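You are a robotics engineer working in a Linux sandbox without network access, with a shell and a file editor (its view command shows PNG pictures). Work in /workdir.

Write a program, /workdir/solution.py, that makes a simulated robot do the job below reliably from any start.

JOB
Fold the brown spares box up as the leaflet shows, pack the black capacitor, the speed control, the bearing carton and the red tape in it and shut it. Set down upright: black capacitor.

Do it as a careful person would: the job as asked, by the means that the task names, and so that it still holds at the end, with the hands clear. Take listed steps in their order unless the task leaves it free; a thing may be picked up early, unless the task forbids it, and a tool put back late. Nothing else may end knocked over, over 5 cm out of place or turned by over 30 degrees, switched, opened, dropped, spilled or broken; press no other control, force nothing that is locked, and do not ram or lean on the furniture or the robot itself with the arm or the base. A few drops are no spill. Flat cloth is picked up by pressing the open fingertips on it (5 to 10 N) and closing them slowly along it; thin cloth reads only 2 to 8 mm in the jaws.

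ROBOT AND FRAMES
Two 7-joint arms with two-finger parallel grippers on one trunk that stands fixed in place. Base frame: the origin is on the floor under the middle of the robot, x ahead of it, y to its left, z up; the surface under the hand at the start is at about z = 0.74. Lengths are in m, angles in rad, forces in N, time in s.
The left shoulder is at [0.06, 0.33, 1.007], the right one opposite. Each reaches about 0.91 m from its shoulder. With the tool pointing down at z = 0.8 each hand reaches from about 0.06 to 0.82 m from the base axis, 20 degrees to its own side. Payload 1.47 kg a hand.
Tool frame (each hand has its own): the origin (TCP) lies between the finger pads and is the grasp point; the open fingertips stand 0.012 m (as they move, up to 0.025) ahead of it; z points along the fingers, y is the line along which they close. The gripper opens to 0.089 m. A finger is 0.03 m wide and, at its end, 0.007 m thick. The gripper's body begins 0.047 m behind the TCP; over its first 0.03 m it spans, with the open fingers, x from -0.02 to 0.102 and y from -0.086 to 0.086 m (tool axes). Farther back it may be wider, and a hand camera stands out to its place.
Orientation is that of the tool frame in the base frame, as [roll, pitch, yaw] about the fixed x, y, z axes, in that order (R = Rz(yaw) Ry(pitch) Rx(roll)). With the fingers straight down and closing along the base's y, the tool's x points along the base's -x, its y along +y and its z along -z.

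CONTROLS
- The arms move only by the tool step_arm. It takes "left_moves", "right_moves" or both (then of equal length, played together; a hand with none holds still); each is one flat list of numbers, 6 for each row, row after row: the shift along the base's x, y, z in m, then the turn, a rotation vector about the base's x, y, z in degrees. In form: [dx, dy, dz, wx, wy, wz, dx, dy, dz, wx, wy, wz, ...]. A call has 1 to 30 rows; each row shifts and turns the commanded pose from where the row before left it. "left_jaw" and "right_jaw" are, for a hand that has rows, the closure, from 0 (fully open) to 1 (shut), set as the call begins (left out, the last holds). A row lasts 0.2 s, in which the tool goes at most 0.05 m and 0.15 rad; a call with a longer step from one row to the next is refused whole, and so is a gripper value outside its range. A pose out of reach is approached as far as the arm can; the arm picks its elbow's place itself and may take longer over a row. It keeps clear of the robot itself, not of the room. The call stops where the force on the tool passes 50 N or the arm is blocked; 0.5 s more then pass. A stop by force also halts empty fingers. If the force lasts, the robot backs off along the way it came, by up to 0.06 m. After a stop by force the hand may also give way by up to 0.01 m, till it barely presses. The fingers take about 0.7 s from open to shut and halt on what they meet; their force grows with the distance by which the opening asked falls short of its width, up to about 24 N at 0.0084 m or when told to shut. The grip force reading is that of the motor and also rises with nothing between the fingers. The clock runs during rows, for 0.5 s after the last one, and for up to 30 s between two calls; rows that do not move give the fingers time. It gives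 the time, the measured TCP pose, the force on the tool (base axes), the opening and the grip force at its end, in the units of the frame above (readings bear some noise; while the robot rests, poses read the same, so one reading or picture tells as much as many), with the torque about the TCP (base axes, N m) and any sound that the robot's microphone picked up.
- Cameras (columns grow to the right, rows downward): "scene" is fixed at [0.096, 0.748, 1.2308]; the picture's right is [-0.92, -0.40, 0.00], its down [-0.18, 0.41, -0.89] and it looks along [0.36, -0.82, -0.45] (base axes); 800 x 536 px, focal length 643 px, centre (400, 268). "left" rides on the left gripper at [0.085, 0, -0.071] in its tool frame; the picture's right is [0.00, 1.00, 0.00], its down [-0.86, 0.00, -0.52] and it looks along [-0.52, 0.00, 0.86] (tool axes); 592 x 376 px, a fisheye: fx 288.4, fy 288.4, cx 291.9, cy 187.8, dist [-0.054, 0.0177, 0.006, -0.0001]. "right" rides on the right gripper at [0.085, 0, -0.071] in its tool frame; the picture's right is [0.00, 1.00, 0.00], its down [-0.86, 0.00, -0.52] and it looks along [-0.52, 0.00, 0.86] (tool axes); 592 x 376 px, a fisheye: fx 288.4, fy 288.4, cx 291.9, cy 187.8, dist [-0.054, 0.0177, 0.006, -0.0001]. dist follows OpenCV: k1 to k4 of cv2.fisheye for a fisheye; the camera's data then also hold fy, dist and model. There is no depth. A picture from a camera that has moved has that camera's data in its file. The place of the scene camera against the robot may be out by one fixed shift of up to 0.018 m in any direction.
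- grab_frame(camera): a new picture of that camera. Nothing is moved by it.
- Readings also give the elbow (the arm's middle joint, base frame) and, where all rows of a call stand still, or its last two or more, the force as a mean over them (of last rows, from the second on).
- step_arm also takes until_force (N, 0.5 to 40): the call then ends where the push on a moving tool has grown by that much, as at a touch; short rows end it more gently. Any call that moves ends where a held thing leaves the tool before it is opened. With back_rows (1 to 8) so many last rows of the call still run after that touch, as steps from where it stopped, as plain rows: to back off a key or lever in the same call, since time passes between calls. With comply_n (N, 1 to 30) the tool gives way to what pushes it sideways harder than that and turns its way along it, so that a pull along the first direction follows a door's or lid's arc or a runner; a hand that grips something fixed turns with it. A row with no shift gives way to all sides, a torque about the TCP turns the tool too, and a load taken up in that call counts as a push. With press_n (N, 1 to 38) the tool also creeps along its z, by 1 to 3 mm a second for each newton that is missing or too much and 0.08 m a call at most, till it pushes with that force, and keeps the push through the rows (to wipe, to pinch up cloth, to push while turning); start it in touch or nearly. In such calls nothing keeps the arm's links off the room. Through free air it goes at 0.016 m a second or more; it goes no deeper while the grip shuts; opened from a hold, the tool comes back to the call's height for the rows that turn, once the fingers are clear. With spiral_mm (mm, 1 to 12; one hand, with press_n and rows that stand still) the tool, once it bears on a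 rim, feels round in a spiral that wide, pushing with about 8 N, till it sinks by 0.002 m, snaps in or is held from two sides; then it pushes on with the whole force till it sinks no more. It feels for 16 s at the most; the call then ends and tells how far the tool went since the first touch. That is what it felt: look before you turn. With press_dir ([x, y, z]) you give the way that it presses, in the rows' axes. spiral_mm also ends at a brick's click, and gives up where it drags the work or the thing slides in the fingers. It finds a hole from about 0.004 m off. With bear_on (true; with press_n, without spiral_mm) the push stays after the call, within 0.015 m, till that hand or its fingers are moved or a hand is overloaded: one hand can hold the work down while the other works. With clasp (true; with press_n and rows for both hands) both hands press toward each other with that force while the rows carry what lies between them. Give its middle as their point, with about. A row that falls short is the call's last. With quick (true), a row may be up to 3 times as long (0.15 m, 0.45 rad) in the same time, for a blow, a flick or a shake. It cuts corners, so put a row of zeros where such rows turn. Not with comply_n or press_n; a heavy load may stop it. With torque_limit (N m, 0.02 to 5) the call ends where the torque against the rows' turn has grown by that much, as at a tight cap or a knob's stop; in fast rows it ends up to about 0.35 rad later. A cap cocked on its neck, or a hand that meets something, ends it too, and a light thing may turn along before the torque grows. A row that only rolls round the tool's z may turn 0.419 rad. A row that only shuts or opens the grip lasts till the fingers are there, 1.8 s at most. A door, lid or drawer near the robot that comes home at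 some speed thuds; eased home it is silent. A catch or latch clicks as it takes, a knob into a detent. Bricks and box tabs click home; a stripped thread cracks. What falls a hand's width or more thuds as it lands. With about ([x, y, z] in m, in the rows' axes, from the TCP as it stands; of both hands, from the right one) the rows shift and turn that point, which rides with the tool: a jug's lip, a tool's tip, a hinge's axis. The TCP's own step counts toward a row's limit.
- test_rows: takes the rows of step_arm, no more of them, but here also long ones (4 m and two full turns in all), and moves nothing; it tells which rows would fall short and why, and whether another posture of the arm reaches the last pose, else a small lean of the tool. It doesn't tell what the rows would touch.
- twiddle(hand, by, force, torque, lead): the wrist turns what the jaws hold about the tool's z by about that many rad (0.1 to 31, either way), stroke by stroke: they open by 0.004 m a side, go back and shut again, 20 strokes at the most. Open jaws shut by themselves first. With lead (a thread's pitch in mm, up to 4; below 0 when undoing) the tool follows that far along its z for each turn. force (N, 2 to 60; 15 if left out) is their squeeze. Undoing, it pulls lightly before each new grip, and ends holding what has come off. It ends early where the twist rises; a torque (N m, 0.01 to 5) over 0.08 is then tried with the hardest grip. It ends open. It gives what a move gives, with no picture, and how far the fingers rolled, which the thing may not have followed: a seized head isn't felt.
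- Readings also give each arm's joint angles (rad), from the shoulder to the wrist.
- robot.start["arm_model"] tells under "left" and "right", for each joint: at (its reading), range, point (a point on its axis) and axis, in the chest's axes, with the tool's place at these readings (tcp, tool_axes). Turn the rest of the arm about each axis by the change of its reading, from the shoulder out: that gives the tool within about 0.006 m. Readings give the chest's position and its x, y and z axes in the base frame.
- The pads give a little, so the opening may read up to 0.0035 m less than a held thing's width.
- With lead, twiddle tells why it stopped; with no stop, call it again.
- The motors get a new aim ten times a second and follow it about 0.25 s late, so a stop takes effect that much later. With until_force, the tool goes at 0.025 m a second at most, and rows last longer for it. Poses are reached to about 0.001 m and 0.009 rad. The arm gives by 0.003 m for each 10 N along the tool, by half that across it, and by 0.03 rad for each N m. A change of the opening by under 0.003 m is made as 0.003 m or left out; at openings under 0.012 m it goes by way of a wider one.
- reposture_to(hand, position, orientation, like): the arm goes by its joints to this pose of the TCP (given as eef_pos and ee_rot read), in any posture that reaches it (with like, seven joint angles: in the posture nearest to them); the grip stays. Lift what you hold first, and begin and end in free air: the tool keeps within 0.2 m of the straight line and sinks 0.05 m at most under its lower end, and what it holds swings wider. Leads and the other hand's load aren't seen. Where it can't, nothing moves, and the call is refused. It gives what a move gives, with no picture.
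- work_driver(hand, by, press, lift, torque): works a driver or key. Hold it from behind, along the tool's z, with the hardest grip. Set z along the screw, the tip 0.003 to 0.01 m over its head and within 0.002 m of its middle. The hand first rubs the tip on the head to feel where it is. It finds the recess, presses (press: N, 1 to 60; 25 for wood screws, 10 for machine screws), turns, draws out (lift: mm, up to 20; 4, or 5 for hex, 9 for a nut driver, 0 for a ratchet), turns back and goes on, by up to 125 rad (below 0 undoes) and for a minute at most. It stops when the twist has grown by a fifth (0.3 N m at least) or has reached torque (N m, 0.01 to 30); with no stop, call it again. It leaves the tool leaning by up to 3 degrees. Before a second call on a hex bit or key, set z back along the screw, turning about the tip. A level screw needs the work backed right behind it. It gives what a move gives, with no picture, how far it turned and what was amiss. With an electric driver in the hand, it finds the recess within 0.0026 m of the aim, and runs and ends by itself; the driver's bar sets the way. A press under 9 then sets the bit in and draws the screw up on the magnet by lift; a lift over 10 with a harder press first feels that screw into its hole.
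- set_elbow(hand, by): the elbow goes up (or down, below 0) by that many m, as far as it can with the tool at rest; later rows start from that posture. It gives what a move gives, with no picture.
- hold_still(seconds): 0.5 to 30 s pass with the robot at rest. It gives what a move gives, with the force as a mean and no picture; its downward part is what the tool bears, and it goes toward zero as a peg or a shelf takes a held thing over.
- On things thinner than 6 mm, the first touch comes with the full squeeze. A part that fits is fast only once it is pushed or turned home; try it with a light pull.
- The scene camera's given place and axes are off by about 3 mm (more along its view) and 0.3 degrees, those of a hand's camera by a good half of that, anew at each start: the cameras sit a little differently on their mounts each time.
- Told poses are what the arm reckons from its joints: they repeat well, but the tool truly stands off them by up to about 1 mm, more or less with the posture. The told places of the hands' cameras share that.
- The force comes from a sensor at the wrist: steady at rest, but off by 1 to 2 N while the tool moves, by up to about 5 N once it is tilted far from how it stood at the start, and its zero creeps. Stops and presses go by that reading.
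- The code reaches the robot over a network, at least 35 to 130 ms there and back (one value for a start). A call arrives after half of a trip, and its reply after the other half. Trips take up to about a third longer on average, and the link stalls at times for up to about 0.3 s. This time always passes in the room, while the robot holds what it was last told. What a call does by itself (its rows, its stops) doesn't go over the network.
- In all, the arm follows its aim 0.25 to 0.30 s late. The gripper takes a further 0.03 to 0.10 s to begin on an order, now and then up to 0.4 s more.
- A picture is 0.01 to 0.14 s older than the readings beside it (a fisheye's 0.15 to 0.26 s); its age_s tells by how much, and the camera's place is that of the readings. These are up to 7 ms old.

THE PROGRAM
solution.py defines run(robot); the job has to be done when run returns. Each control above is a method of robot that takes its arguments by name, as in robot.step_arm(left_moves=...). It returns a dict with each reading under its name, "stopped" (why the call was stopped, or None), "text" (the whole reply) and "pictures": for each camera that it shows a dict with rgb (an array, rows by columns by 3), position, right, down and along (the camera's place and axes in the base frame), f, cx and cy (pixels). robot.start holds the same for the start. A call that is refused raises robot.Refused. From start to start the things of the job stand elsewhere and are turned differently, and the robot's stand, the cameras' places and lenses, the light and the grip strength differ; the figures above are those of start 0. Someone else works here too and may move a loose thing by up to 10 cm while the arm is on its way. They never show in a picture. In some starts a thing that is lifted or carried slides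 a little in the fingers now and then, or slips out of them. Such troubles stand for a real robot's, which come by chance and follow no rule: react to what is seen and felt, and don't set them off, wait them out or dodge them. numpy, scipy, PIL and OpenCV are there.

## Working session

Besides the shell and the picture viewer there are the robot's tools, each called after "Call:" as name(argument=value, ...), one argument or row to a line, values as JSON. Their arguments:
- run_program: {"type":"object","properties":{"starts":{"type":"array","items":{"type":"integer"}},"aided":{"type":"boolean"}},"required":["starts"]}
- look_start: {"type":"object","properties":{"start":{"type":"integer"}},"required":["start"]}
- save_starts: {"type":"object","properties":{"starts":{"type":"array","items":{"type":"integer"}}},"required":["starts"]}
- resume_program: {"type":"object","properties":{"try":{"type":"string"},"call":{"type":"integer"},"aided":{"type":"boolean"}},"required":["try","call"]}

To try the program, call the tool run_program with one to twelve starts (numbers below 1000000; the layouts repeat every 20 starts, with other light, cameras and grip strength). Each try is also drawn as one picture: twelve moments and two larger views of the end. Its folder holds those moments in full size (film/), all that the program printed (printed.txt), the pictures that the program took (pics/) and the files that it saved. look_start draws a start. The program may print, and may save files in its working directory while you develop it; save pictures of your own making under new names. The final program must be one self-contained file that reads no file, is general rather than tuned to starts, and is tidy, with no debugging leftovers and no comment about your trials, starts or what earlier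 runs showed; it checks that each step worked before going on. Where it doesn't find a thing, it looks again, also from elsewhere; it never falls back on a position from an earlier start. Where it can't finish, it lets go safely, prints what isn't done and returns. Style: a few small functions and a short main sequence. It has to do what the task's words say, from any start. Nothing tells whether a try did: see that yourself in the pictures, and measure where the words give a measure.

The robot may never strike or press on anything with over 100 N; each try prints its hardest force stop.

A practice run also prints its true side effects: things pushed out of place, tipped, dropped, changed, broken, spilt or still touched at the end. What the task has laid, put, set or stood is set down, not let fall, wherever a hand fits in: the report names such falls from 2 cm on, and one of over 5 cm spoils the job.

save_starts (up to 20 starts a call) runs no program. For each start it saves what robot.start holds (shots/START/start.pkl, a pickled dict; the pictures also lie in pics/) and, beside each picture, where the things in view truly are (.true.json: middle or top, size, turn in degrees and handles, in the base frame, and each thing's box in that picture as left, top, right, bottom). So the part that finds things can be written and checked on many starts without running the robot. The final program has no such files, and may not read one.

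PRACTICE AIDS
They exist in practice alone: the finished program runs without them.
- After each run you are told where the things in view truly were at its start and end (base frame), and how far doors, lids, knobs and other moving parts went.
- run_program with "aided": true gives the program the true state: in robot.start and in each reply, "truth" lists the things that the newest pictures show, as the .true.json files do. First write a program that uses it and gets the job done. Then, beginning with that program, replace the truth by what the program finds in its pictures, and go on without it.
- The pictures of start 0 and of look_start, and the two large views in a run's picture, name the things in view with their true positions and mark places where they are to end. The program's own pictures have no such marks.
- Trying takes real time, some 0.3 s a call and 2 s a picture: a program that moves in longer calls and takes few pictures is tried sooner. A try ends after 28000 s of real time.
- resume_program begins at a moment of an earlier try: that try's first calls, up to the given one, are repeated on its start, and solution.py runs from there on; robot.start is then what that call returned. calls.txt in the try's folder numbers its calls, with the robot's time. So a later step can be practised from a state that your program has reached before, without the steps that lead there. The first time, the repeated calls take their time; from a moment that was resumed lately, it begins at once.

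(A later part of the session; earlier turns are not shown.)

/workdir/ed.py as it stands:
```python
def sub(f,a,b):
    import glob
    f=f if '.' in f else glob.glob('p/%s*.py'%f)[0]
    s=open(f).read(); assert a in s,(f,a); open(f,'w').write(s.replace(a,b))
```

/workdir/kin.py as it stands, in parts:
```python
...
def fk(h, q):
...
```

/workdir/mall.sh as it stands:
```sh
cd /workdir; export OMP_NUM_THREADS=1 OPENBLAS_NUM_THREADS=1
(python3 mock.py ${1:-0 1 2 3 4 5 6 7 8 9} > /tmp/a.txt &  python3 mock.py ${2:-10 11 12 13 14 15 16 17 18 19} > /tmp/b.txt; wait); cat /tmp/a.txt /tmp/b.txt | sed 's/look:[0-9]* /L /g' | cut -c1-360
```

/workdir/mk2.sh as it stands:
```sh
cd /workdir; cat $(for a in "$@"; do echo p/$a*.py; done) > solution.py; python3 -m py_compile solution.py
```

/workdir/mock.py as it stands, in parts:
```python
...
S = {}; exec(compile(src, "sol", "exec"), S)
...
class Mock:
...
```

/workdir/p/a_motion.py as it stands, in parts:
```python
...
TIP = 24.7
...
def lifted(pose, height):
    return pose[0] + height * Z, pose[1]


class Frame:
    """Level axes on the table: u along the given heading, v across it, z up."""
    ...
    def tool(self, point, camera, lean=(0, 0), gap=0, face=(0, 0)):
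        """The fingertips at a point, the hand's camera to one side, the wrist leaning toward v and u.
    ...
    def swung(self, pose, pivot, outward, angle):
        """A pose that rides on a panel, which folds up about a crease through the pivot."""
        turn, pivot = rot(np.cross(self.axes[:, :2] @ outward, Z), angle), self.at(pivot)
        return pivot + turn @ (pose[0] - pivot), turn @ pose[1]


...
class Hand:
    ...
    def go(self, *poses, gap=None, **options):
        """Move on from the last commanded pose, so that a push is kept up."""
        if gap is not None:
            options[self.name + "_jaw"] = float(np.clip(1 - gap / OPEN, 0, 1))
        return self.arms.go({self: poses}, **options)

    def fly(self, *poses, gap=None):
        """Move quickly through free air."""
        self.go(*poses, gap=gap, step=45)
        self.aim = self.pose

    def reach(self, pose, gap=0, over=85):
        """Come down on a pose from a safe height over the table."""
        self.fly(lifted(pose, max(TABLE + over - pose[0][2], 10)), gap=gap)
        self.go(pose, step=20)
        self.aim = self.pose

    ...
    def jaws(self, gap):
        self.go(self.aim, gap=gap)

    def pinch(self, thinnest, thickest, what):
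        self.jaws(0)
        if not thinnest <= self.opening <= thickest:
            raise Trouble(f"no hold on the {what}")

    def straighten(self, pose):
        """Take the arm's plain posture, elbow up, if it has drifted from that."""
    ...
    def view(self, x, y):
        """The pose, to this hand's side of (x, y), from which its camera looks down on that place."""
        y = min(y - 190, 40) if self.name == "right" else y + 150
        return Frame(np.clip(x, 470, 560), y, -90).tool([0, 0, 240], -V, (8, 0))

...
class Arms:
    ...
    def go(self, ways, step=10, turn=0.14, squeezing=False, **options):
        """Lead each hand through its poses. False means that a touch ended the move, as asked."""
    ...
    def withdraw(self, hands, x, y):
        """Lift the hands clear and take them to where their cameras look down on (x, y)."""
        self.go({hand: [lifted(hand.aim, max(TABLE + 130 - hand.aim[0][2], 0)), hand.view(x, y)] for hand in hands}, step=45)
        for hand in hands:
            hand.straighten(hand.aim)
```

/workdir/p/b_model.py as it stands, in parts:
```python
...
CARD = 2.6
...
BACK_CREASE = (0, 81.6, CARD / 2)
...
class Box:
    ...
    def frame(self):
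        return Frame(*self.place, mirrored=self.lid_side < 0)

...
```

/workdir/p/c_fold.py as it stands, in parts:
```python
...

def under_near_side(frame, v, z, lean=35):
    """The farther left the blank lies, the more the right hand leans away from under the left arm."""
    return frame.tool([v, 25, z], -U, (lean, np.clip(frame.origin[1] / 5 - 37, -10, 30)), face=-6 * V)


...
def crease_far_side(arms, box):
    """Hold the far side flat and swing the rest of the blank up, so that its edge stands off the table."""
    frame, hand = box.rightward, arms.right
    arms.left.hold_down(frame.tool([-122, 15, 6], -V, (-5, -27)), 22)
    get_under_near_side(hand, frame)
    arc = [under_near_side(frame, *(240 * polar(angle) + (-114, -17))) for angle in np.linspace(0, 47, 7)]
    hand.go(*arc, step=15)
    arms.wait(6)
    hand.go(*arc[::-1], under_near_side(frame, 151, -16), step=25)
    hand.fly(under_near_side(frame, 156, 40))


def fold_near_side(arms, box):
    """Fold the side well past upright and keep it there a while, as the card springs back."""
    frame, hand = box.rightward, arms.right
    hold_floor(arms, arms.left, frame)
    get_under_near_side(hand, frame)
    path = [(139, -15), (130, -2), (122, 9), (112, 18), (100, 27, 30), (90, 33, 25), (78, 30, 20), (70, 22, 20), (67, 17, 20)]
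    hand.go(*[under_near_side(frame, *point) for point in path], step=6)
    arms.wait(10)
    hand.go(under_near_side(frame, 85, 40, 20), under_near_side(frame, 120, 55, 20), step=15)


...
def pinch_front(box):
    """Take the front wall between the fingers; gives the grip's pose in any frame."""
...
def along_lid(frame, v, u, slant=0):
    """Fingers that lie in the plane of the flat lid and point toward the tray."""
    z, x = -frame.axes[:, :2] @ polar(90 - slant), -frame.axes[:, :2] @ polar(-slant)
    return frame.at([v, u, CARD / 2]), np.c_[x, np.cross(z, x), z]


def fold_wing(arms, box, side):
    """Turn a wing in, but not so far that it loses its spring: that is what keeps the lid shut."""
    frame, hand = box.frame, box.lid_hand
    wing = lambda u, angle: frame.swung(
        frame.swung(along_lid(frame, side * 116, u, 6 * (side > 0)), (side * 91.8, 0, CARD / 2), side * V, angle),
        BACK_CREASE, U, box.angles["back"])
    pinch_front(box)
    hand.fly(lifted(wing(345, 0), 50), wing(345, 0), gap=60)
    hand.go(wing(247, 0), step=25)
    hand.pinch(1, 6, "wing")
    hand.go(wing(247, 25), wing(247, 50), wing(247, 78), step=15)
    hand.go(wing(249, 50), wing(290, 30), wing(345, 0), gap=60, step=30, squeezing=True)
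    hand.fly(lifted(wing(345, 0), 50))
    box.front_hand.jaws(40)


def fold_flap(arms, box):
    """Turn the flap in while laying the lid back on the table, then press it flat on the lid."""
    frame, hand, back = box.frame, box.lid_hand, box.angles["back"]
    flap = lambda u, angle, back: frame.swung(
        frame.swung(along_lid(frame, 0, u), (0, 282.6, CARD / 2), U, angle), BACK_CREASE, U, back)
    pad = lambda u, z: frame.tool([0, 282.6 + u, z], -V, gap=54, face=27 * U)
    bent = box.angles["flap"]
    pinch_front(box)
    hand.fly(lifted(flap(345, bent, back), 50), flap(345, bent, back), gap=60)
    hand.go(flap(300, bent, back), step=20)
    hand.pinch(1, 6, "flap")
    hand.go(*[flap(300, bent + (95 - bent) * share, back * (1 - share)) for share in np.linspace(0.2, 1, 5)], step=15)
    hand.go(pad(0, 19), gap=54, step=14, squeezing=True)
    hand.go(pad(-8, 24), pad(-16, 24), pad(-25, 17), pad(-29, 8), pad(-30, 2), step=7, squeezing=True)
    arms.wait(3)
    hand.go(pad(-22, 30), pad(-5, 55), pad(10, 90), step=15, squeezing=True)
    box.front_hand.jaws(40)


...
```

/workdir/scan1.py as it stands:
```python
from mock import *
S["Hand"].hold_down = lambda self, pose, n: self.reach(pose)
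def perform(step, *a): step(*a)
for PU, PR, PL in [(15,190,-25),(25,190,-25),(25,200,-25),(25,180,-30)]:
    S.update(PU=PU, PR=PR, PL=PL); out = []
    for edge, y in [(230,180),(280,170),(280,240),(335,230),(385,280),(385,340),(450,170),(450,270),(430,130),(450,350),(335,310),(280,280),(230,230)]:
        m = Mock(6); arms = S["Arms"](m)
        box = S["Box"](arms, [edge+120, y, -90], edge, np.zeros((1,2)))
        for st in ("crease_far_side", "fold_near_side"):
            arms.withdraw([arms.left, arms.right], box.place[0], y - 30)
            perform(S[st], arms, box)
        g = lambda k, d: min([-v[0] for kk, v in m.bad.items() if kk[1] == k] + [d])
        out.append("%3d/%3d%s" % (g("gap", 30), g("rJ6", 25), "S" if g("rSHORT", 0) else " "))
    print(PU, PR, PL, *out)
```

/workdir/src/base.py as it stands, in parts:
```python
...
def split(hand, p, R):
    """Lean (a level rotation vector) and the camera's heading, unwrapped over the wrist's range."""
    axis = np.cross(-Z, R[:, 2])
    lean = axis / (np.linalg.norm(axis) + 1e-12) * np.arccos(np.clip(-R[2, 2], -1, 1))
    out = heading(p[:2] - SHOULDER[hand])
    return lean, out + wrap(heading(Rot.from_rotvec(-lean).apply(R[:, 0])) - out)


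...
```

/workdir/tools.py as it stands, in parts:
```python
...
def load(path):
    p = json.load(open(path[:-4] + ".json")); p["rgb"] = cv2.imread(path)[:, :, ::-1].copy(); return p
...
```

```bash
cd /workdir && python3 - <<'E'
from ed import sub
sub('d_','- 690) / 3.5','- 672) / 3.5')
import pickle
print([int(pickle.load(open('shots/%d/start.pkl'%n,'rb'))['right_elbow'][1]*1e3) for n in range(20)])
E
cat > /tmp/t.py <<'E'
import sys; sys.path.insert(0,'.')
from mock import *
np.set_printoptions(suppress=True, precision=2, linewidth=200)
S["Hand"].pinch = lambda self, a, b, w: self.jaws((a + b) / 2)
m = Mock(6); arms = S["Arms"](m); x,y=450,230
box = S["Box"](arms, [x, y, -90], 0, np.zeros((1,2))); box.angles.update(back=38)
for h in (arms.left, arms.right): h.straighten(h.view(x, y))
_s=m.step_arm
def sa(**k):
    r=_s(**k)
    if 'right_moves' in k: print(m.p['right'].round(), m.q['right'], (kin.fk('right',m.q['right'])[3][[3,4]]*1e3).round().tolist())
    return r
m.step_arm=sa
def perform(): S['fold_wing'](arms, box, 1); arms.withdraw([arms.right],x,y)
perform()
E
python3 /tmp/t.py; python3 mock.py 4; sh mk2.sh a_ b_model c_ d_ e_ dev_truth
```

```text
[-463, -390, -332, -511, -343, -465, -196, -316, -453, -380, -371, -450, -406, -402, -448, -462, -412, -357, -416, -174]
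[331. -79. 919.] [ 1.1  -0.61 -0.6   2.89  1.15  0.41 -0.46] [[27.0, -460.0, 1273.0], [238.0, -246.0, 1092.0]]
[331.  -1. 858.] [ 1.47 -0.14 -0.74  2.68  1.9   0.5  -1.01] [[95.0, -336.0, 1303.0], [265.0, -152.0, 1057.0]]
[331.  -1. 858.] [ 1.46 -0.14 -0.73  2.68  1.9   0.5  -1.  ] [[95.0, -336.0, 1303.0], [265.0, -152.0, 1057.0]]
[353.  15. 879.] [ 1.47 -0.11 -0.74  2.57  1.47  0.48  0.78] [[96.0, -328.0, 1303.0], [284.0, -133.0, 1079.0]]
[331. -79. 919.] [ 1.17 -0.64 -0.66  2.9   1.09  0.36 -0.42] [[35.0, -473.0, 1267.0], [236.0, -247.0, 1089.0]]
[331. -79. 969.] [ 0.97 -0.73 -0.48  2.87  0.88  0.5  -0.15] [[-11.0, -476.0, 1257.0], [231.0, -259.0, 1124.0]]
[ 467.   40. 1004.] [ 0.77  0.17  0.01  1.75 -0.11  1.12  0.82] [[132.0, -260.0, 1287.0], [381.0, -16.0, 1241.0]]
4 [552. 272.] 540s _far_side:372 rJ6 21; near_side:382 rJ6 20; fold_ear:428 gap 29; pack:648 lrepost 64; look:85 rfar 638; uck_wings:593 gap 26
```

```bash
cd /workdir && python3 - <<'E'
from ed import sub
s=open('p/c_fold.py').read()
a=s.index('    wing = lambda u, angle'); b=s.index('def fold_flap')
s=s[:a]+'''
    def wing(angle, out=0, up=0):
        point, axes = frame.swung(along_lid(frame, side * 116, 247, 6 * (side > 0)), (side * 91.8, 0, CARD / 2), side * V, angle)
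        return frame.swung((point + frame.axes @ [side * out, up / 6, up], axes), BACK_CREASE, U, box.angles["back"])

    bent = box.angles["near wing" if side > 0 else "far wing"]
    pinch_front(box)
    hand.fly(wing(bent, 42, 100), wing(bent, 42), gap=60)
    hand.go(wing(bent), step=15)
    hand.pinch(1, 6, "wing")
    hand.go(*map(wing, np.linspace(bent, 76, 4)), step=15)
    hand.go(wing(55, 4), wing(40, 10, 45), wing(20, 10, 110), gap=60, step=25, squeezing=True)
    box.front_hand.jaws(40)


'''+s[b:]
open('p/c_fold.py','w').write(s)
E
python3 /tmp/t.py; sh mall.sh "0 4" "15 6"; sh mk2.sh a_ b_model c_ d_ e_ dev_truth
```

```text
[289.  -1. 858.] [ 1.14 -0.21 -0.31  2.77  2.04  0.47 -1.04] [[69.0, -348.0, 1304.0], [225.0, -151.0, 1059.0]]
[331.  -1. 858.] [ 1.09 -0.11 -0.37  2.68  1.9   0.55 -0.98] [[84.0, -325.0, 1304.0], [263.0, -153.0, 1056.0]]
[331.  -1. 858.] [ 1.09 -0.11 -0.36  2.68  1.9   0.55 -0.98] [[84.0, -325.0, 1304.0], [263.0, -152.0, 1056.0]]
[352.  15. 879.] [ 1.09 -0.09 -0.36  2.57  1.5   0.52  0.74] [[87.0, -319.0, 1303.0], [282.0, -133.0, 1079.0]]
[323.  58. 963.] [ 1.15 -0.29 -0.21  2.58  1.42  0.33  0.05] [[55.0, -367.0, 1302.0], [226.0, -110.0, 1134.0]]
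[ 467.   40. 1004.] [ 0.82  0.17 -0.05  1.75 -0.1   1.12  0.81] [[131.0, -258.0, 1287.0], [380.0, -15.0, 1242.0]]
0 [450. 230.] 537s ork_place:397 rJ6 22
4 [552. 272.] 538s _far_side:372 rJ6 21; near_side:382 rJ6 20; fold_ear:428 gap 29; pack:650 lrepost 72; L rfar 638; uck_wings:595 gap 26
15 [450. 230.] 534s fold_wing:531 llim4 7; uck_wings:595 gap 29
6 [552. 169.] 534s to_middle:488 lSHORT 3; uck_wings:593 rlim7 13
```

Call:
run_program(
  starts=[6,14,4],
  aided=true,
)

```text
start 6: the program ran to its end; ended at 190 s after 79 calls; force stops 1, the hardest at 55 N; side effects: spares box right side is still touched; spares box right front ear is still touched; spares box left side is still touched; picture: runs/044_start6/film.png
truly, at the start (base frame, m): brown spares box middle [0.601, 0.2, 0.741], turned -156.0 degrees; black capacitor middle [0.569, -0.375, 0.768], turned -13.0 degrees; brown spares box inside top [0.601, 0.198, 0.743], turned -156.0 degrees; speed control middle [0.681, -0.302, 0.77], turned -24.0 degrees; bearing carton middle [0.602, -0.275, 0.764], turned -10.0 degrees; red tape middle [0.65, -0.398, 0.761], turned -18.0 degrees; spares board middle [0.626, -0.336, 0.746], turned -18.0 degrees; brown spares box right side middle [0.491, 0.15, 0.741], turned to 0.0 degrees (shut 90.0, open 0.0); brown spares box right back ear middle [0.534, 0.055, 0.741], turned to 0.0 degrees (shut 90.0, open 0.0); brown spares box right front ear middle [0.447, 0.248, 0.741], turned to -0.0 degrees (shut 90.0, open 0.0); brown spares box back wall middle [0.644, 0.103, 0.741], turned to -0.0 degrees (shut 90.0, open 0.0); brown spares box right lid wing middle [0.586, -0.036, 0.741], turned to 0.0 degrees (shut 90.0, open 0.0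); brown spares box lid middle [0.685, 0.012, 0.741], turned to 0.0 degrees (shut 90.0, open 0.0); brown spares box front wall middle [0.557, 0.296, 0.741], turned to -0.0 degrees (shut 90.0, open 0.0); brown spares box wall top middle [0.546, 0.321, 0.741], turned to -0.0 degrees (shut 90.0, open 0.0); brown spares box inner wall middle [0.535, 0.346, 0.741], turned to 0.0 degrees (shut 90.0, open 0.0)
truly, at the end (base frame, m): brown spares box middle [0.536, 0.3, 0.882], turned 106.0 degrees; black capacitor middle [0.569, -0.375, 0.768], turned -13.0 degrees; brown spares box inside top [0.533, 0.299, 0.882], turned 106.0 degrees; speed control middle [0.681, -0.302, 0.77], turned -24.0 degrees; bearing carton middle [0.602, -0.275, 0.764], turned -10.0 degrees; red tape middle [0.65, -0.398, 0.761], turned -18.0 degrees; brown spares box right front ear middle [0.558, 0.357, 0.975], turned to 98.5 degrees (shut 90.0, open 0.0); brown spares box left side middle [0.548, 0.199, 0.867], turned to 82.2 degrees (shut 90.0, open 0.0); brown spares box right side middle [0.497, 0.385, 0.933], turned to 70.9 degrees (shut 90.0, open 0.0); brown spares box left front ear middle [0.634, 0.2, 0.931], turned to -0.5 degrees (shut 90.0, open 0.0); brown spares box front wall middle [0.62, 0.301, 0.945], turned to -0.2 degrees (shut 90.0, open 0.0); brown spares box wall top middle [0.642, 0.301, 0.961], turned to 0.0 degrees (shut 90.0, open 0.0); brown spares box inner wall middle [0.664, 0.301, 0.977], turned to -0.0 degrees (shut 90.0, open 0.0); brown spares box left back ear middle [0.464, 0.198, 0.804], turned to -0.5 degrees (shut 90.0, open 0.0); brown spares box back wall middle [0.451, 0.299, 0.819], turned to -0.7 degrees (shut 90.0, open 0.0); brown spares box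 right back ear middle [0.412, 0.384, 0.87], turned to -0.3 degrees (shut 90.0, open 0.0)
truly, parts that move: brown spares box right side turns from 90 (shut) to 0 (open) degrees: 0 at the start, 0 to 139.6 on the way, 70.9 at the end; brown spares box right back ear turns from 90 (shut) to 0 (open) degrees: 0 at the start, -10.5 to 0 on the way, -0.3 at the end; brown spares box right front ear turns from 90 (shut) to 0 (open) degrees: -0 at the start, -10.5 to 172 on the way, 98.5 at the end; brown spares box back wall turns from 90 (shut) to 0 (open) degrees: -0 at the start, -1 to 14.2 on the way, -0.7 at the end; brown spares box right lid wing turns from 90 (shut) to 0 (open) degrees: 0 at the start, 0 to 0 on the way, 0 at the end; brown spares box lid turns from 90 (shut) to 0 (open) degrees: 0 at the start, -0.1 to 0 on the way, -0.1 at the end; brown spares box front wall turns from 90 (shut) to 0 (open) degrees: -0 at the start, -0.2 to 0.5 on the way, -0.2 at the end; brown spares box wall top turns from 90 (shut) to 0 (open) degrees: -0 at the start, -0 to -0 on the way, 0 at the end
J [ 0.1 -0.2  0.   2.2 -0.   1.   0.1] [ 0.3 -0.2  0.   2.1 -0.   1.   0.3]
11 first 601,200,-66
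edge 450 work [552.  168.8]
29 h_to_edge 535,181,-71
65 _far_side 536,182,-71 far18
102 near_side 535,184,-70 near88
116 ork_place 552,169,-90
156 _far_side 549,168,-89 far88
186 fold_ear 539,264,-171 near66 nfe99 far83
FAIL Trouble('stopped in row 12 (right hand): the force on the tool passed its limit at 55 N (the readings are from after the stop) (hand on the other arm); the commanded pose is now the measured one') perform:682 fold_ear:426 hold_floor:404 hold_down:163 reach:128 fly:123 go:119 go:224

start 14: the program ran to its end; ended at 36 s after 24 calls; force stops 0; side effects: spares box left side is still touched; picture: runs/044_start14/film.png
truly, at the start (base frame, m): brown spares box middle [0.367, 0.205, 0.741], turned 174.0 degrees; black capacitor middle [0.504, -0.224, 0.768], turned -159.0 degrees; brown spares box inside top [0.367, 0.203, 0.743], turned 174.0 degrees; speed control middle [0.452, -0.348, 0.77], turned -170.0 degrees; bearing carton middle [0.533, -0.325, 0.764], turned -156.0 degrees; red tape middle [0.424, -0.25, 0.761], turned -164.0 degrees; spares board middle [0.479, -0.288, 0.746], turned -164.0 degrees; brown spares box left back ear middle [0.476, 0.088, 0.741], turned to 0.0 degrees (shut 90.0, open 0.0); brown spares box left side middle [0.487, 0.193, 0.741], turned to 0.0 degrees (shut 90.0, open 0.0); brown spares box back wall middle [0.357, 0.1, 0.741], turned to -0.0 degrees (shut 90.0, open 0.0); brown spares box left lid wing middle [0.456, -0.014, 0.741], turned to 0.0 degrees (shut 90.0, open 0.0); brown spares box lid middle [0.347, 0.0, 0.741], turned to 0.0 degrees (shut 90.0, open 0.0); brown spares box left front ear middle [0.498, 0.3, 0.741], turned to -0.0 degrees (shut 90.0, open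 0.0); brown spares box lid flap middle [0.337, -0.096, 0.741], turned to 0.0 degrees (shut 90.0, open 0.0); brown spares box front wall middle [0.377, 0.31, 0.741], turned to -0.0 degrees (shut 90.0, open 0.0); box leaflet middle [0.726, 0.054, 0.873], turned -89.0 degrees
truly, at the end (base frame, m): brown spares box middle [0.354, 0.202, 0.741], turned 178.0 degrees; black capacitor middle [0.504, -0.224, 0.768], turned -159.0 degrees; brown spares box inside top [0.354, 0.2, 0.743], turned 178.0 degrees; speed control middle [0.452, -0.348, 0.77], turned -170.0 degrees; bearing carton middle [0.533, -0.325, 0.764], turned -156.0 degrees; red tape middle [0.424, -0.25, 0.761], turned -164.0 degrees; brown spares box left side middle [0.475, 0.197, 0.741], turned to -0.1 degrees (shut 90.0, open 0.0); brown spares box left back ear middle [0.47, 0.091, 0.742], turned to 0.4 degrees (shut 90.0, open 0.0); brown spares box left front ear middle [0.479, 0.304, 0.742], turned to 0.2 degrees (shut 90.0, open 0.0); brown spares box right side middle [0.234, 0.207, 0.742], turned to -0.0 degrees (shut 90.0, open 0.0); brown spares box right back ear middle [0.229, 0.101, 0.742], turned to 0.0 degrees (shut 90.0, open 0.0); brown spares box back wall middle [0.35, 0.096, 0.741], turned to 0.0 degrees (shut 90.0, open 0.0); brown spares box front wall middle [0.359, 0.307, 0.742], turned to 0.0 degrees (shut 90.0, open 0.0); brown spares box wall top middle [0.36, 0.335, 0.742], turned to -0.1 degrees (shut 90.0, open 0.0); brown spares box right front ear middle [0.238, 0.314, 0.742], turned to 0.0 degrees (shut 90.0, open 0.0); brown spares box right lid wing middle [0.235, -0.003, 0.742], turned to -0.0 degrees (shut 90.0, open 0.0)
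truly, parts that move: brown spares box left back ear turns from 90 (shut) to 0 (open) degrees: 0 at the start, 0 to 0.4 on the way, 0.4 at the end; brown spares box left side turns from 90 (shut) to 0 (open) degrees: 0 at the start, -0.1 to 0 on the way, -0.1 at the end; brown spares box back wall turns from 90 (shut) to 0 (open) degrees: -0 at the start, -0 to -0 on the way, 0 at the end; brown spares box left lid wing turns from 90 (shut) to 0 (open) degrees: 0 at the start, 0 to 0 on the way, 0 at the end; brown spares box lid turns from 90 (shut) to 0 (open) degrees: 0 at the start, 0 to 0 on the way, -0 at the end; brown spares box left front ear turns from 90 (shut) to 0 (open) degrees: -0 at the start, -0 to 0.2 on the way, 0.2 at the end; brown spares box lid flap turns from 90 (shut) to 0 (open) degrees: 0 at the start, 0 to 0 on the way, 0 at the end; brown spares box front wall turns from 90 (shut) to 0 (open) degrees: -0 at the start, -0 to -0 on the way, 0 at the end
J [ 0.1 -0.2 -0.   2.2 -0.   1.   0.1] [ 0.4 -0.2 -0.   2.1 -0.1  1.   0.4]
11 first 367,205,-96
edge 230 work [450. 230.]
26 h_to_edge 354,202,-92
FAIL Trouble('a pose is out of reach') perform:682 crease_far_side:368 get_under_near_side:359 reach:128 fly:123 go:119 go:226

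start 4: the program ran to its end; ended at 202 s after 92 calls; force stops 0; side effects: spares board was pushed out of place; spares box left side is still touched; picture: runs/044_start4/film.png
truly, at the start (base frame, m): brown spares box middle [0.637, 0.304, 0.741], turned -10.0 degrees; black capacitor middle [0.605, -0.087, 0.768], turned -112.0 degrees; brown spares box inside top [0.638, 0.306, 0.743], turned -10.0 degrees; speed control middle [0.661, -0.209, 0.77], turned -123.0 degrees; bearing carton middle [0.699, -0.134, 0.764], turned -109.0 degrees; red tape middle [0.57, -0.163, 0.761], turned -117.0 degrees; brown spares box left front ear middle [0.5, 0.219, 0.741], turned to -0.0 degrees (shut 90.0, open 0.0); brown spares box left side middle [0.519, 0.325, 0.741], turned to 0.0 degrees (shut 90.0, open 0.0); brown spares box left back ear middle [0.537, 0.428, 0.741], turned to 0.0 degrees (shut 90.0, open 0.0); brown spares box front wall middle [0.619, 0.2, 0.741], turned to -0.0 degrees (shut 90.0, open 0.0); brown spares box wall top middle [0.614, 0.173, 0.741], turned to -0.0 degrees (shut 90.0, open 0.0); brown spares box inner wall middle [0.61, 0.146, 0.741], turned to -0.0 degrees (shut 90.0, open 0.0); spares board middle [0.635, -0.149, 0.746], turned -117.0 degrees; brown spares box back wall middle [0.656, 0.408, 0.741], turned to -0.0 degrees (shut 90.0, open 0.0); brown spares box left lid wing middle [0.565, 0.529, 0.741], turned to 0.0 degrees (shut 90.0, open 0.0); brown spares box right front ear middle [0.737, 0.177, 0.741], turned to -0.0 degrees (shut 90.0, open 0.0)
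truly, at the end (base frame, m): brown spares box middle [0.672, 0.096, 0.82], turned -17.0 degrees; black capacitor middle [0.706, -0.136, 0.768], turned -137.0 degrees; brown spares box inside top [0.673, 0.098, 0.822], turned -17.0 degrees; speed control middle [0.707, -0.268, 0.77], turned -145.0 degrees; bearing carton middle [0.769, -0.214, 0.764], turned -130.0 degrees; red tape middle [0.643, -0.192, 0.761], turned -142.0 degrees; brown spares box left side middle [0.583, 0.125, 0.886], turned to 46.8 degrees (shut 90.0, open 0.0); brown spares box left front ear middle [0.591, 0.046, 0.9], turned to 94.4 degrees (shut 90.0, open 0.0); brown spares box front wall middle [0.645, -0.006, 0.829], turned to 1.2 degrees (shut 90.0, open 0.0); brown spares box left back ear middle [0.609, 0.227, 0.877], turned to -0.9 degrees (shut 90.0, open 0.0); brown spares box wall top middle [0.639, -0.032, 0.832], turned to -0.4 degrees (shut 90.0, open 0.0); brown spares box inner wall middle [0.632, -0.058, 0.834], turned to -0.6 degrees (shut 90.0, open 0.0); brown spares box back wall middle [0.699, 0.198, 0.812], turned to -0.4 degrees (shut 90.0, open 0.0); brown spares box left lid wing middle [0.63, 0.327, 0.851], turned to 0.0 degrees (shut 90.0, open 0.0); brown spares box right side middle [0.769, 0.069, 0.798], turned to 81.7 degrees (shut 90.0, open 0.0); brown spares box right front ear middle [0.736, -0.032, 0.81], turned to 13.1 degrees (shut 90.0, open 0.0)
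truly, parts that move: brown spares box left front ear turns from 90 (shut) to 0 (open) degrees: -0 at the start, -11.9 to 172 on the way, 94.4 at the end; brown spares box left side turns from 90 (shut) to 0 (open) degrees: 0 at the start, 0 to 140.2 on the way, 46.8 at the end; brown spares box left back ear turns from 90 (shut) to 0 (open) degrees: 0 at the start, -11.9 to 0 on the way, -0.9 at the end; brown spares box front wall turns from 90 (shut) to 0 (open) degrees: -0 at the start, -0 to 1.2 on the way, 1.2 at the end; brown spares box wall top turns from 90 (shut) to 0 (open) degrees: -0 at the start, -0.4 to 0.7 on the way, -0.4 at the end; brown spares box inner wall turns from 90 (shut) to 0 (open) degrees: -0 at the start, -0.6 to 1.3 on the way, -0.6 at the end; brown spares box back wall turns from 90 (shut) to 0 (open) degrees: -0 at the start, -6.5 to 14.6 on the way, -0.4 at the end; brown spares box left lid wing turns from 90 (shut) to 0 (open) degrees: 0 at the start, 0 to 0 on the way, 0 at the end
J [ 0.1 -0.2 -0.   2.2 -0.   1.   0.1] [ 0.4 -0.2 -0.   2.1 -0.1  1.   0.4]
12 first 637,304,80
edge 450 work [552.  272.1]
31 h_to_edge 567,304,85
67 _far_side 561,309,83 far30
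103 near_side 558,310,82 near83
116 ork_place 552,272,90
154 _far_side 550,269,90 far88
176 fold_ear 553,274,91 nfe8
198 fold_ear 624,63,13 back-6 near4 nfe93 far81
FAIL Trouble('stopped in row 12 (right hand): the held thing left the tool; the commanded pose is now the measured one') perform:682 fold_ear:426 hold_floor:404 hold_down:163 reach:128 fly:123 go:119 go:224
```

```bash
cd /workdir && tail -n 12 runs/044_start6/trace.txt | cut -c1-230; echo; tail -n 2 runs/044_start14/trace.txt | cut -c1-300; echo; grep -E "fold_ear|crease_far" runs/044_start4/trace.txt | sed 's/ e-*[0-9]* J\[[^]]*\]//' | cut -c1-150
```

```text
157 look_at_box:774 l [552.8 320.6 239.1] F[0.1 0.2 0.1] g0.0 e328 J[-0.  -0.1  0.   2.  -0.   1.   0. ] r [552.8 -19.9 240.5] F[ 0.3 -0.2 -0.6] g0.0 e-272 J[ 0.4  0.3  0.3  1.6 -0.2  1.1  0.7]
163 fold_ear:426 r [499.5 142.3  84.5] F[ 0.4 -0.4 -0.9] g0.0 e-247 J[ 0.3  0.6  0.6  1.9 -0.8  0.5 -1.8]
165 fold_ear:426 r [500.2 141.9  17.7] F[ 0.3 -0.5 -0.9] g0.0 e-226 J[ 0.4  0.7  0.5  1.8 -1.   0.4 -1.7]
167 fold_ear:426 r [498.6 141.8   7. ] F[ 2.5  1.6 12.1] g0.0 e-224 J[ 0.4  0.7  0.4  1.9 -1.   0.3 -1.6]
168 fold_ear:426 r [498.6 141.8   6.9] F[ 1.  -1.4 21.4] g0.0 e-226 J[ 0.4  0.7  0.5  1.9 -1.   0.3 -1.6]
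172 fold_ear:427 l [387.1 282.3  84.5] F[-0.2 -0.1  0. ] g60.1 e326 J[-0.1 -0.2  0.   2.7  0.6  0.8  1.1]
173 fold_ear:427 l [388.  281.7  21. ] F[ 0.2 -0.4  0.1] g60.1 e331 J[-0.1 -0.   0.   2.7  0.7  0.6  0.9]
176 fold_ear:428 l [451.3 226.6  20.8] F[0.6 0.5 0.4] g60.5 e323 J[0.  0.1 0.1 2.5 0.7 0.6 1.1]
179 fold_ear:429 l [451.5 226.5  22.6] F[ 1.8  0.7 -3.7] g8.6 e323 J[0.  0.1 0.1 2.5 0.7 0.6 1.1]
180 fold_ear:430 l [481.5 224.9  20.2] F[-2.5  0.6  0.6] g60.8 e323 J[0.  0.2 0.1 2.4 0.7 0.6 1.1]
186 look_at_box:774 l [548.1 318.9 239.7] F[ 0.1  0.1 -1.3] g61.2 e329 J[ 0.  -0.1  0.   2.1 -0.   1.   0. ] r [550.  -21.7 240. ] F[ 0.4 -0.2 -0.8] g0.0 e-275 J[ 0.3  0.3  0.3  1.7 -0.2  1.1  0.7]
190 fold_ear:426 r [554.8 210.9 149.9] F[ 0.  -2.   0.3] g0.0 e-105 J[ 0.8  1.1  0.3  0.5 -0.6  1.5 -0.1] right hand out of reach, approached as far as the arm can: row 11 (row 11: the arm is stretched; short by 0.012 m and 0.052 

33 crease_far_side:367 l [475.3 181.1   3.8] F[-0.8 -1.1 22.5] g0.0 e308 J[ 0.2  0.3  0.   2.3  0.8  0.7 -0.6]
36 crease_far_side:368 r [233.2 160.4 105.2] F[ 1.1  0.6 -0.4] g0.0 e-213 J[ 0.9  0.3  0.5  2.1 -0.9  0.9  0.8] right hand out of reach, approached as far as the arm can: row 14 (row 14: the arm would meet the other arm; short by 0.024 m and 0.105 rad)

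34 crease_far_side:367 l [687.3 277.7  86.1] F[-0.1 -0.5 -0.2] g0.0
36 crease_far_side:367 l [686.4 277.   12.8] F[ 0.2 -0.3  0. ] g0.0
38 crease_far_side:367 l [685.1 278.    1.7] F[ 0.6 -0.7 10.1] g0.0
39 crease_far_side:367 l [685.1 278.1   1.2] F[ 2.8 -1.  16.7] g0.0
40 crease_far_side:367 l [685.1 278.1   0.9] F[-2.4 -0.1 22.7] g0.0
44 crease_far_side:368 r [409.1 293.7  85.5] F[-0.2  0.2  0.1] g0.0
45 crease_far_side:368 r [408.9 294.   14.3] F[ 0.  -0.2  0.1] g0.0
47 crease_far_side:368 r [408.8 295.9 -18.2] F[-0.2 -0.2  0.7] g0.0
52 crease_far_side:370 r [508.9 285.7 155.9] F[-1.4 -0.5 -2. ] g0.0
62 crease_far_side:372 r [408.8 295.6 -18.2] F[0.  0.1 0.5] g0.0
64 crease_far_side:373 r [403.7 295.7  36.7] F[-0.3  0.1  0.3] g0.0
156 fold_ear:426 l [585.2 263.4  85.2] F[ 0.  -0.3 -0.2] g0.0
158 fold_ear:426 l [585.7 263.9  12.9] F[-0.1 -0.5  0.2] g0.0
159 fold_ear:426 l [582.8 264.    1.2] F[-0.3 -1.2 15.4] g0.0
160 fold_ear:426 l [582.8 264.    1.1] F[ 2.5 -1.7 22.4] g0.0
164 fold_ear:427 r [389.5 150.2  85.3] F[ 0.6 -0.5  0.1] g60.0
165 fold_ear:427 r [391.2 150.9  20.3] F[ 0.4 -0.4  0.1] g60.0
168 fold_ear:428 r [453.1 207.3  21. ] F[ 0.1 -0.1  0.2] g60.4
171 fold_ear:429 r [452.7 208.9  25.1] F[-0.1 -0.3  0.1] g7.2
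172 fold_ear:430 r [483.1 209.4  20.8] F[-0.2 -0.4  0.2] g60.0
178 fold_ear:426 l [587.8 268.3  84.3] F[-0.1 -0.8  0.1] g0.0
180 fold_ear:426 l [588.  269.4  13.4] F[-0.5  0.   0.1] g0.0
182 fold_ear:426 l [587.  269.7   1.2] F[ 1.9 -1.4 14.2] g0.0
182 fold_ear:426 l [587.  269.7   0.9] F[-0.9 -1.  25.4] g0.0
186 fold_ear:427 r [394.4 153.9  84.9] F[-0.1 -0.1  0.1] g60.0
187 fold_ear:427 r [395.2 153.6  20.5] F[0.2 0.  0. ] g60.0
190 fold_ear:428 r [457.4 210.4  20.7] F[ 0.4 -0.5  0.5] g60.0
193 fold_ear:429 r [456.8 212.1  23.9] F[ 0.9 -2.3 -2.6] g8.9
194 fold_ear:430 r [486.7 213.9  20.9] F[-2.2  0.8  0.4] g60.7
202 fold_ear:426 r [579.4  88.3 130.1] F[-0.4  0.3  0.1] g3.2 stopped in row 12 (right hand): the held thing left the tool; the commanded pose is now 
```

View /workdir/runs/044_start4/film.png

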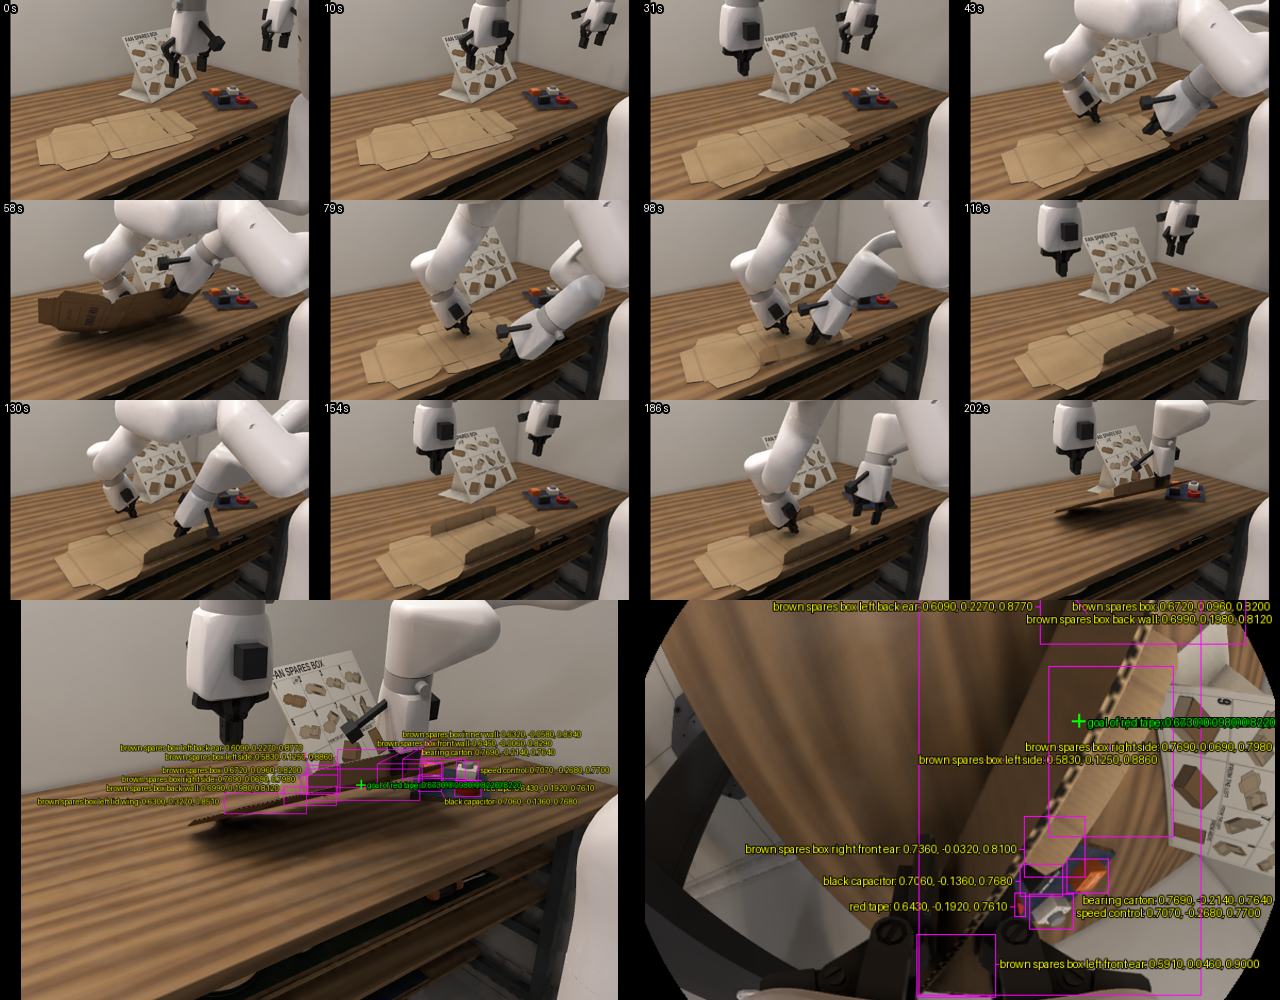

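```bash
cd /workdir
python3 - <<'E'
from ed import sub
sub('c_','[side * v, end * u, 24], -U, (0, lean), gap)','[side * v, end * u, 18], -U, (0, lean), gap)')
sub('c_','''    hand.reach(jaws(160, 118), gap=60)
    hand.go(jaws(118, 120), jaws(95, 103), jaws(91, 78), jaws(97, 61), step=12, squeezing=True)''','''    hand.reach(jaws(162, 137), gap=60)
    hand.go(jaws(136, 138), jaws(114, 132), jaws(97, 115), jaws(91, 92), jaws(92, 74), jaws(97, 61), step=12, squeezing=True)''')
sub('c_','''    hand.go(jaws(66, 59), gap=60, step=12, squeezing=True)''','''    hand.go(jaws(68, 59), gap=60, step=9, squeezing=True)
    hand.go(lifted(jaws(68, 64), 50), step=15, squeezing=True)''')
E
cat > p/dev_t2.py <<'E'

def run(robot):
    arms = Arms(robot)
    for h in (arms.left, arms.right): h.straighten(h.view(500, 150))
    def rows(poses):
        return np.ravel([np.r_[(p1 - p0 - TIP * (r1 - r0)[:, 2]) / 1e3, Rotation.from_matrix(r1 @ r0.T).as_rotvec(degrees=True)] for (p0, r0), (p1, r1) in zip(poses, poses[1:])]).tolist()
    arms.right.jaws(0); arms.left.jaws(0)
    for edge, y in [(230,202),(280,170),(280,245),(335,210),(335,297),(385,300),(385,350),(450,170)]:
        f = Frame(edge + 143.5 - np.clip((edge - 170) / 3, 20, 35), y, -90)
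        arms.left.fly(f.tool([-35, 5, 20], -V, (0, -27)))
        out = []
        for lv in (35, 26):
            o = ""
            for lu in (0, 8, 16, 24, 32, 40):
                P = [f.tool([v, 25, z], -U, (lv, lu), face=-6 * V) for v, z in ((151, 85), (151, -16), (118, 45), (50, 158))]
                t = robot.test_rows(right_moves=rows([arms.right.aim] + P))["text"]
                m = re.search(r"\(row (\d): (.*?);", t)
                o += " " + (m[1] + m[2].split()[-1][0] if m else "..")
            out.append(o)
        print(edge, y, *out, sep=" |")
E
sh mk2.sh a_ b_model c_ dev_t2
```

```text
(no output)
```

Call:
resume_program(
  try="044_start14",
  call=1,
)

```text
start 14: the program ran to its end; ended at 29 s after 109 calls; force stops 0; side effects: none; picture: runs/045_start14/film.png
truly, at the start (base frame, m): brown spares box middle [0.367, 0.205, 0.741], turned 174.0 degrees; black capacitor middle [0.504, -0.224, 0.768], turned -159.0 degrees; brown spares box inside top [0.367, 0.203, 0.743], turned 174.0 degrees; speed control middle [0.452, -0.348, 0.77], turned -170.0 degrees; bearing carton middle [0.533, -0.325, 0.764], turned -156.0 degrees; red tape middle [0.424, -0.25, 0.761], turned -164.0 degrees; spares board middle [0.479, -0.288, 0.746], turned -164.0 degrees; brown spares box left back ear middle [0.476, 0.088, 0.741], turned to 0.0 degrees (shut 90.0, open 0.0); brown spares box left side middle [0.487, 0.193, 0.741], turned to 0.0 degrees (shut 90.0, open 0.0); brown spares box back wall middle [0.357, 0.1, 0.741], turned to -0.0 degrees (shut 90.0, open 0.0); brown spares box left lid wing middle [0.456, -0.014, 0.741], turned to 0.0 degrees (shut 90.0, open 0.0); brown spares box lid middle [0.347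, 0.0, 0.741], turned to 0.0 degrees (shut 90.0, open 0.0); brown spares box left front ear middle [0.498, 0.3, 0.741], turned to -0.0 degrees (shut 90.0, open 0.0); brown spares box lid flap middle [0.337, -0.096, 0.741], turned to 0.0 degrees (shut 90.0, open 0.0); brown spares box front wall middle [0.377, 0.31, 0.741], turned to -0.0 degrees (shut 90.0, open 0.0); box leaflet middle [0.726, 0.054, 0.873], turned -89.0 degrees
truly, at the end (base frame, m): brown spares box middle [0.367, 0.205, 0.741], turned 174.0 degrees; black capacitor middle [0.504, -0.224, 0.768], turned -159.0 degrees; brown spares box inside top [0.367, 0.203, 0.743], turned 174.0 degrees; speed control middle [0.452, -0.348, 0.77], turned -170.0 degrees; bearing carton middle [0.533, -0.325, 0.764], turned -156.0 degrees; red tape middle [0.424, -0.25, 0.761], turned -164.0 degrees; brown spares box left side middle [0.487, 0.193, 0.741], turned to 0.0 degrees (shut 90.0, open 0.0); brown spares box left back ear middle [0.476, 0.088, 0.741], turned to 0.0 degrees (shut 90.0, open 0.0); brown spares box left front ear middle [0.498, 0.3, 0.741], turned to -0.0 degrees (shut 90.0, open 0.0); box leaflet middle [0.734, 0.05, 0.873], turned -91.0 degrees; brown spares box left lid wing middle [0.456, -0.014, 0.741], turned to 0.0 degrees (shut 90.0, open 0.0); brown spares box back wall middle [0.357, 0.1, 0.741], turned to -0.0 degrees (shut 90.0, open 0.0); brown spares box front wall middle [0.377, 0.31, 0.741], turned to -0.0 degrees (shut 90.0, open 0.0); brown spares box wall top middle [0.38, 0.337, 0.741], turned to -0.0 degrees (shut 90.0, open 0.0); brown spares box inner wall middle [0.383, 0.364, 0.741], turned to 0.0 degrees (shut 90.0, open 0.0); brown spares box lid middle [0.347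, 0.0, 0.741], turned to 0.0 degrees (shut 90.0, open 0.0)
truly, parts that move: brown spares box left back ear turns from 90 (shut) to 0 (open) degrees: 0 at the start, 0 to 0 on the way, 0 at the end; brown spares box left side turns from 90 (shut) to 0 (open) degrees: 0 at the start, 0 to 0 on the way, 0 at the end; brown spares box back wall turns from 90 (shut) to 0 (open) degrees: -0 at the start, -0 to -0 on the way, -0 at the end; brown spares box left lid wing turns from 90 (shut) to 0 (open) degrees: 0 at the start, 0 to 0 on the way, 0 at the end; brown spares box lid turns from 90 (shut) to 0 (open) degrees: 0 at the start, 0 to 0 on the way, 0 at the end; brown spares box left front ear turns from 90 (shut) to 0 (open) degrees: -0 at the start, -0 to -0 on the way, -0 at the end; brown spares box lid flap turns from 90 (shut) to 0 (open) degrees: 0 at the start, 0 to 0 on the way, 0 at the end; brown spares box front wall turns from 90 (shut) to 0 (open) degrees: -0 at the start, -0 to -0 on the way, -0 at the end
230 |202 | 1a .. 2b 2b 2b 2b | 1a .. .. .. .. ..
280 |170 | .. .. 2b 2b 2b 2b | .. .. .. .. .. ..
280 |245 | 1a 1a 2b 2b 2b 2b | 1a 1a .. .. .. ..
335 |210 | .. .. .. .. .. .. | .. .. .. .. .. ..
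335 |297 | 1a 1a 1a .. .. .. | 1a 1a .. .. .. ..
385 |300 | 1a 1a .. .. .. .. | 4a .. .. .. .. ..
385 |350 | 1a 1a 1a .. .. .. | 4a .. .. .. .. ..
450 |170 | .. .. .. .. .. .. | .. .. .. .. .. ..
```

```bash
cd /workdir && python3 - <<'E'
from ed import sub
sub('c_','def under_near_side(frame, v, z, lean=35):','def under_near_side(frame, v, z, lean=27):')
sub('c_','np.clip(frame.origin[1] / 5 - 37, -10, 30)','np.clip(12 + frame.origin @ (-0.13, 0.25, 0), 0, 24)')
sub('c_','(-114, -17)','(-112, -17)')
sub('c_','(100, 27, 30)','(100, 27)')
sub('scan1.py','[(15,190,-25),(25,190,-25),(25,200,-25),(25,180,-30)]','[(0,0,0)]')
sub('scan1.py','''        for st in (''','''        for h in (arms.left, arms.right): h.straighten(h.view(500,100))
        for st in (''')
E
python3 scan1.py;  sh mk2.sh a_ b_model c_ d_ e_ dev_truth
```

```text
0 0 0  30/ 25   30/ 25   30/ 25   30/ 25   30/ 25   30/ 23   30/ 25   29/ 25   30/ 25   30/ 23   30/ 24   30/ 20   30/ 21 
```

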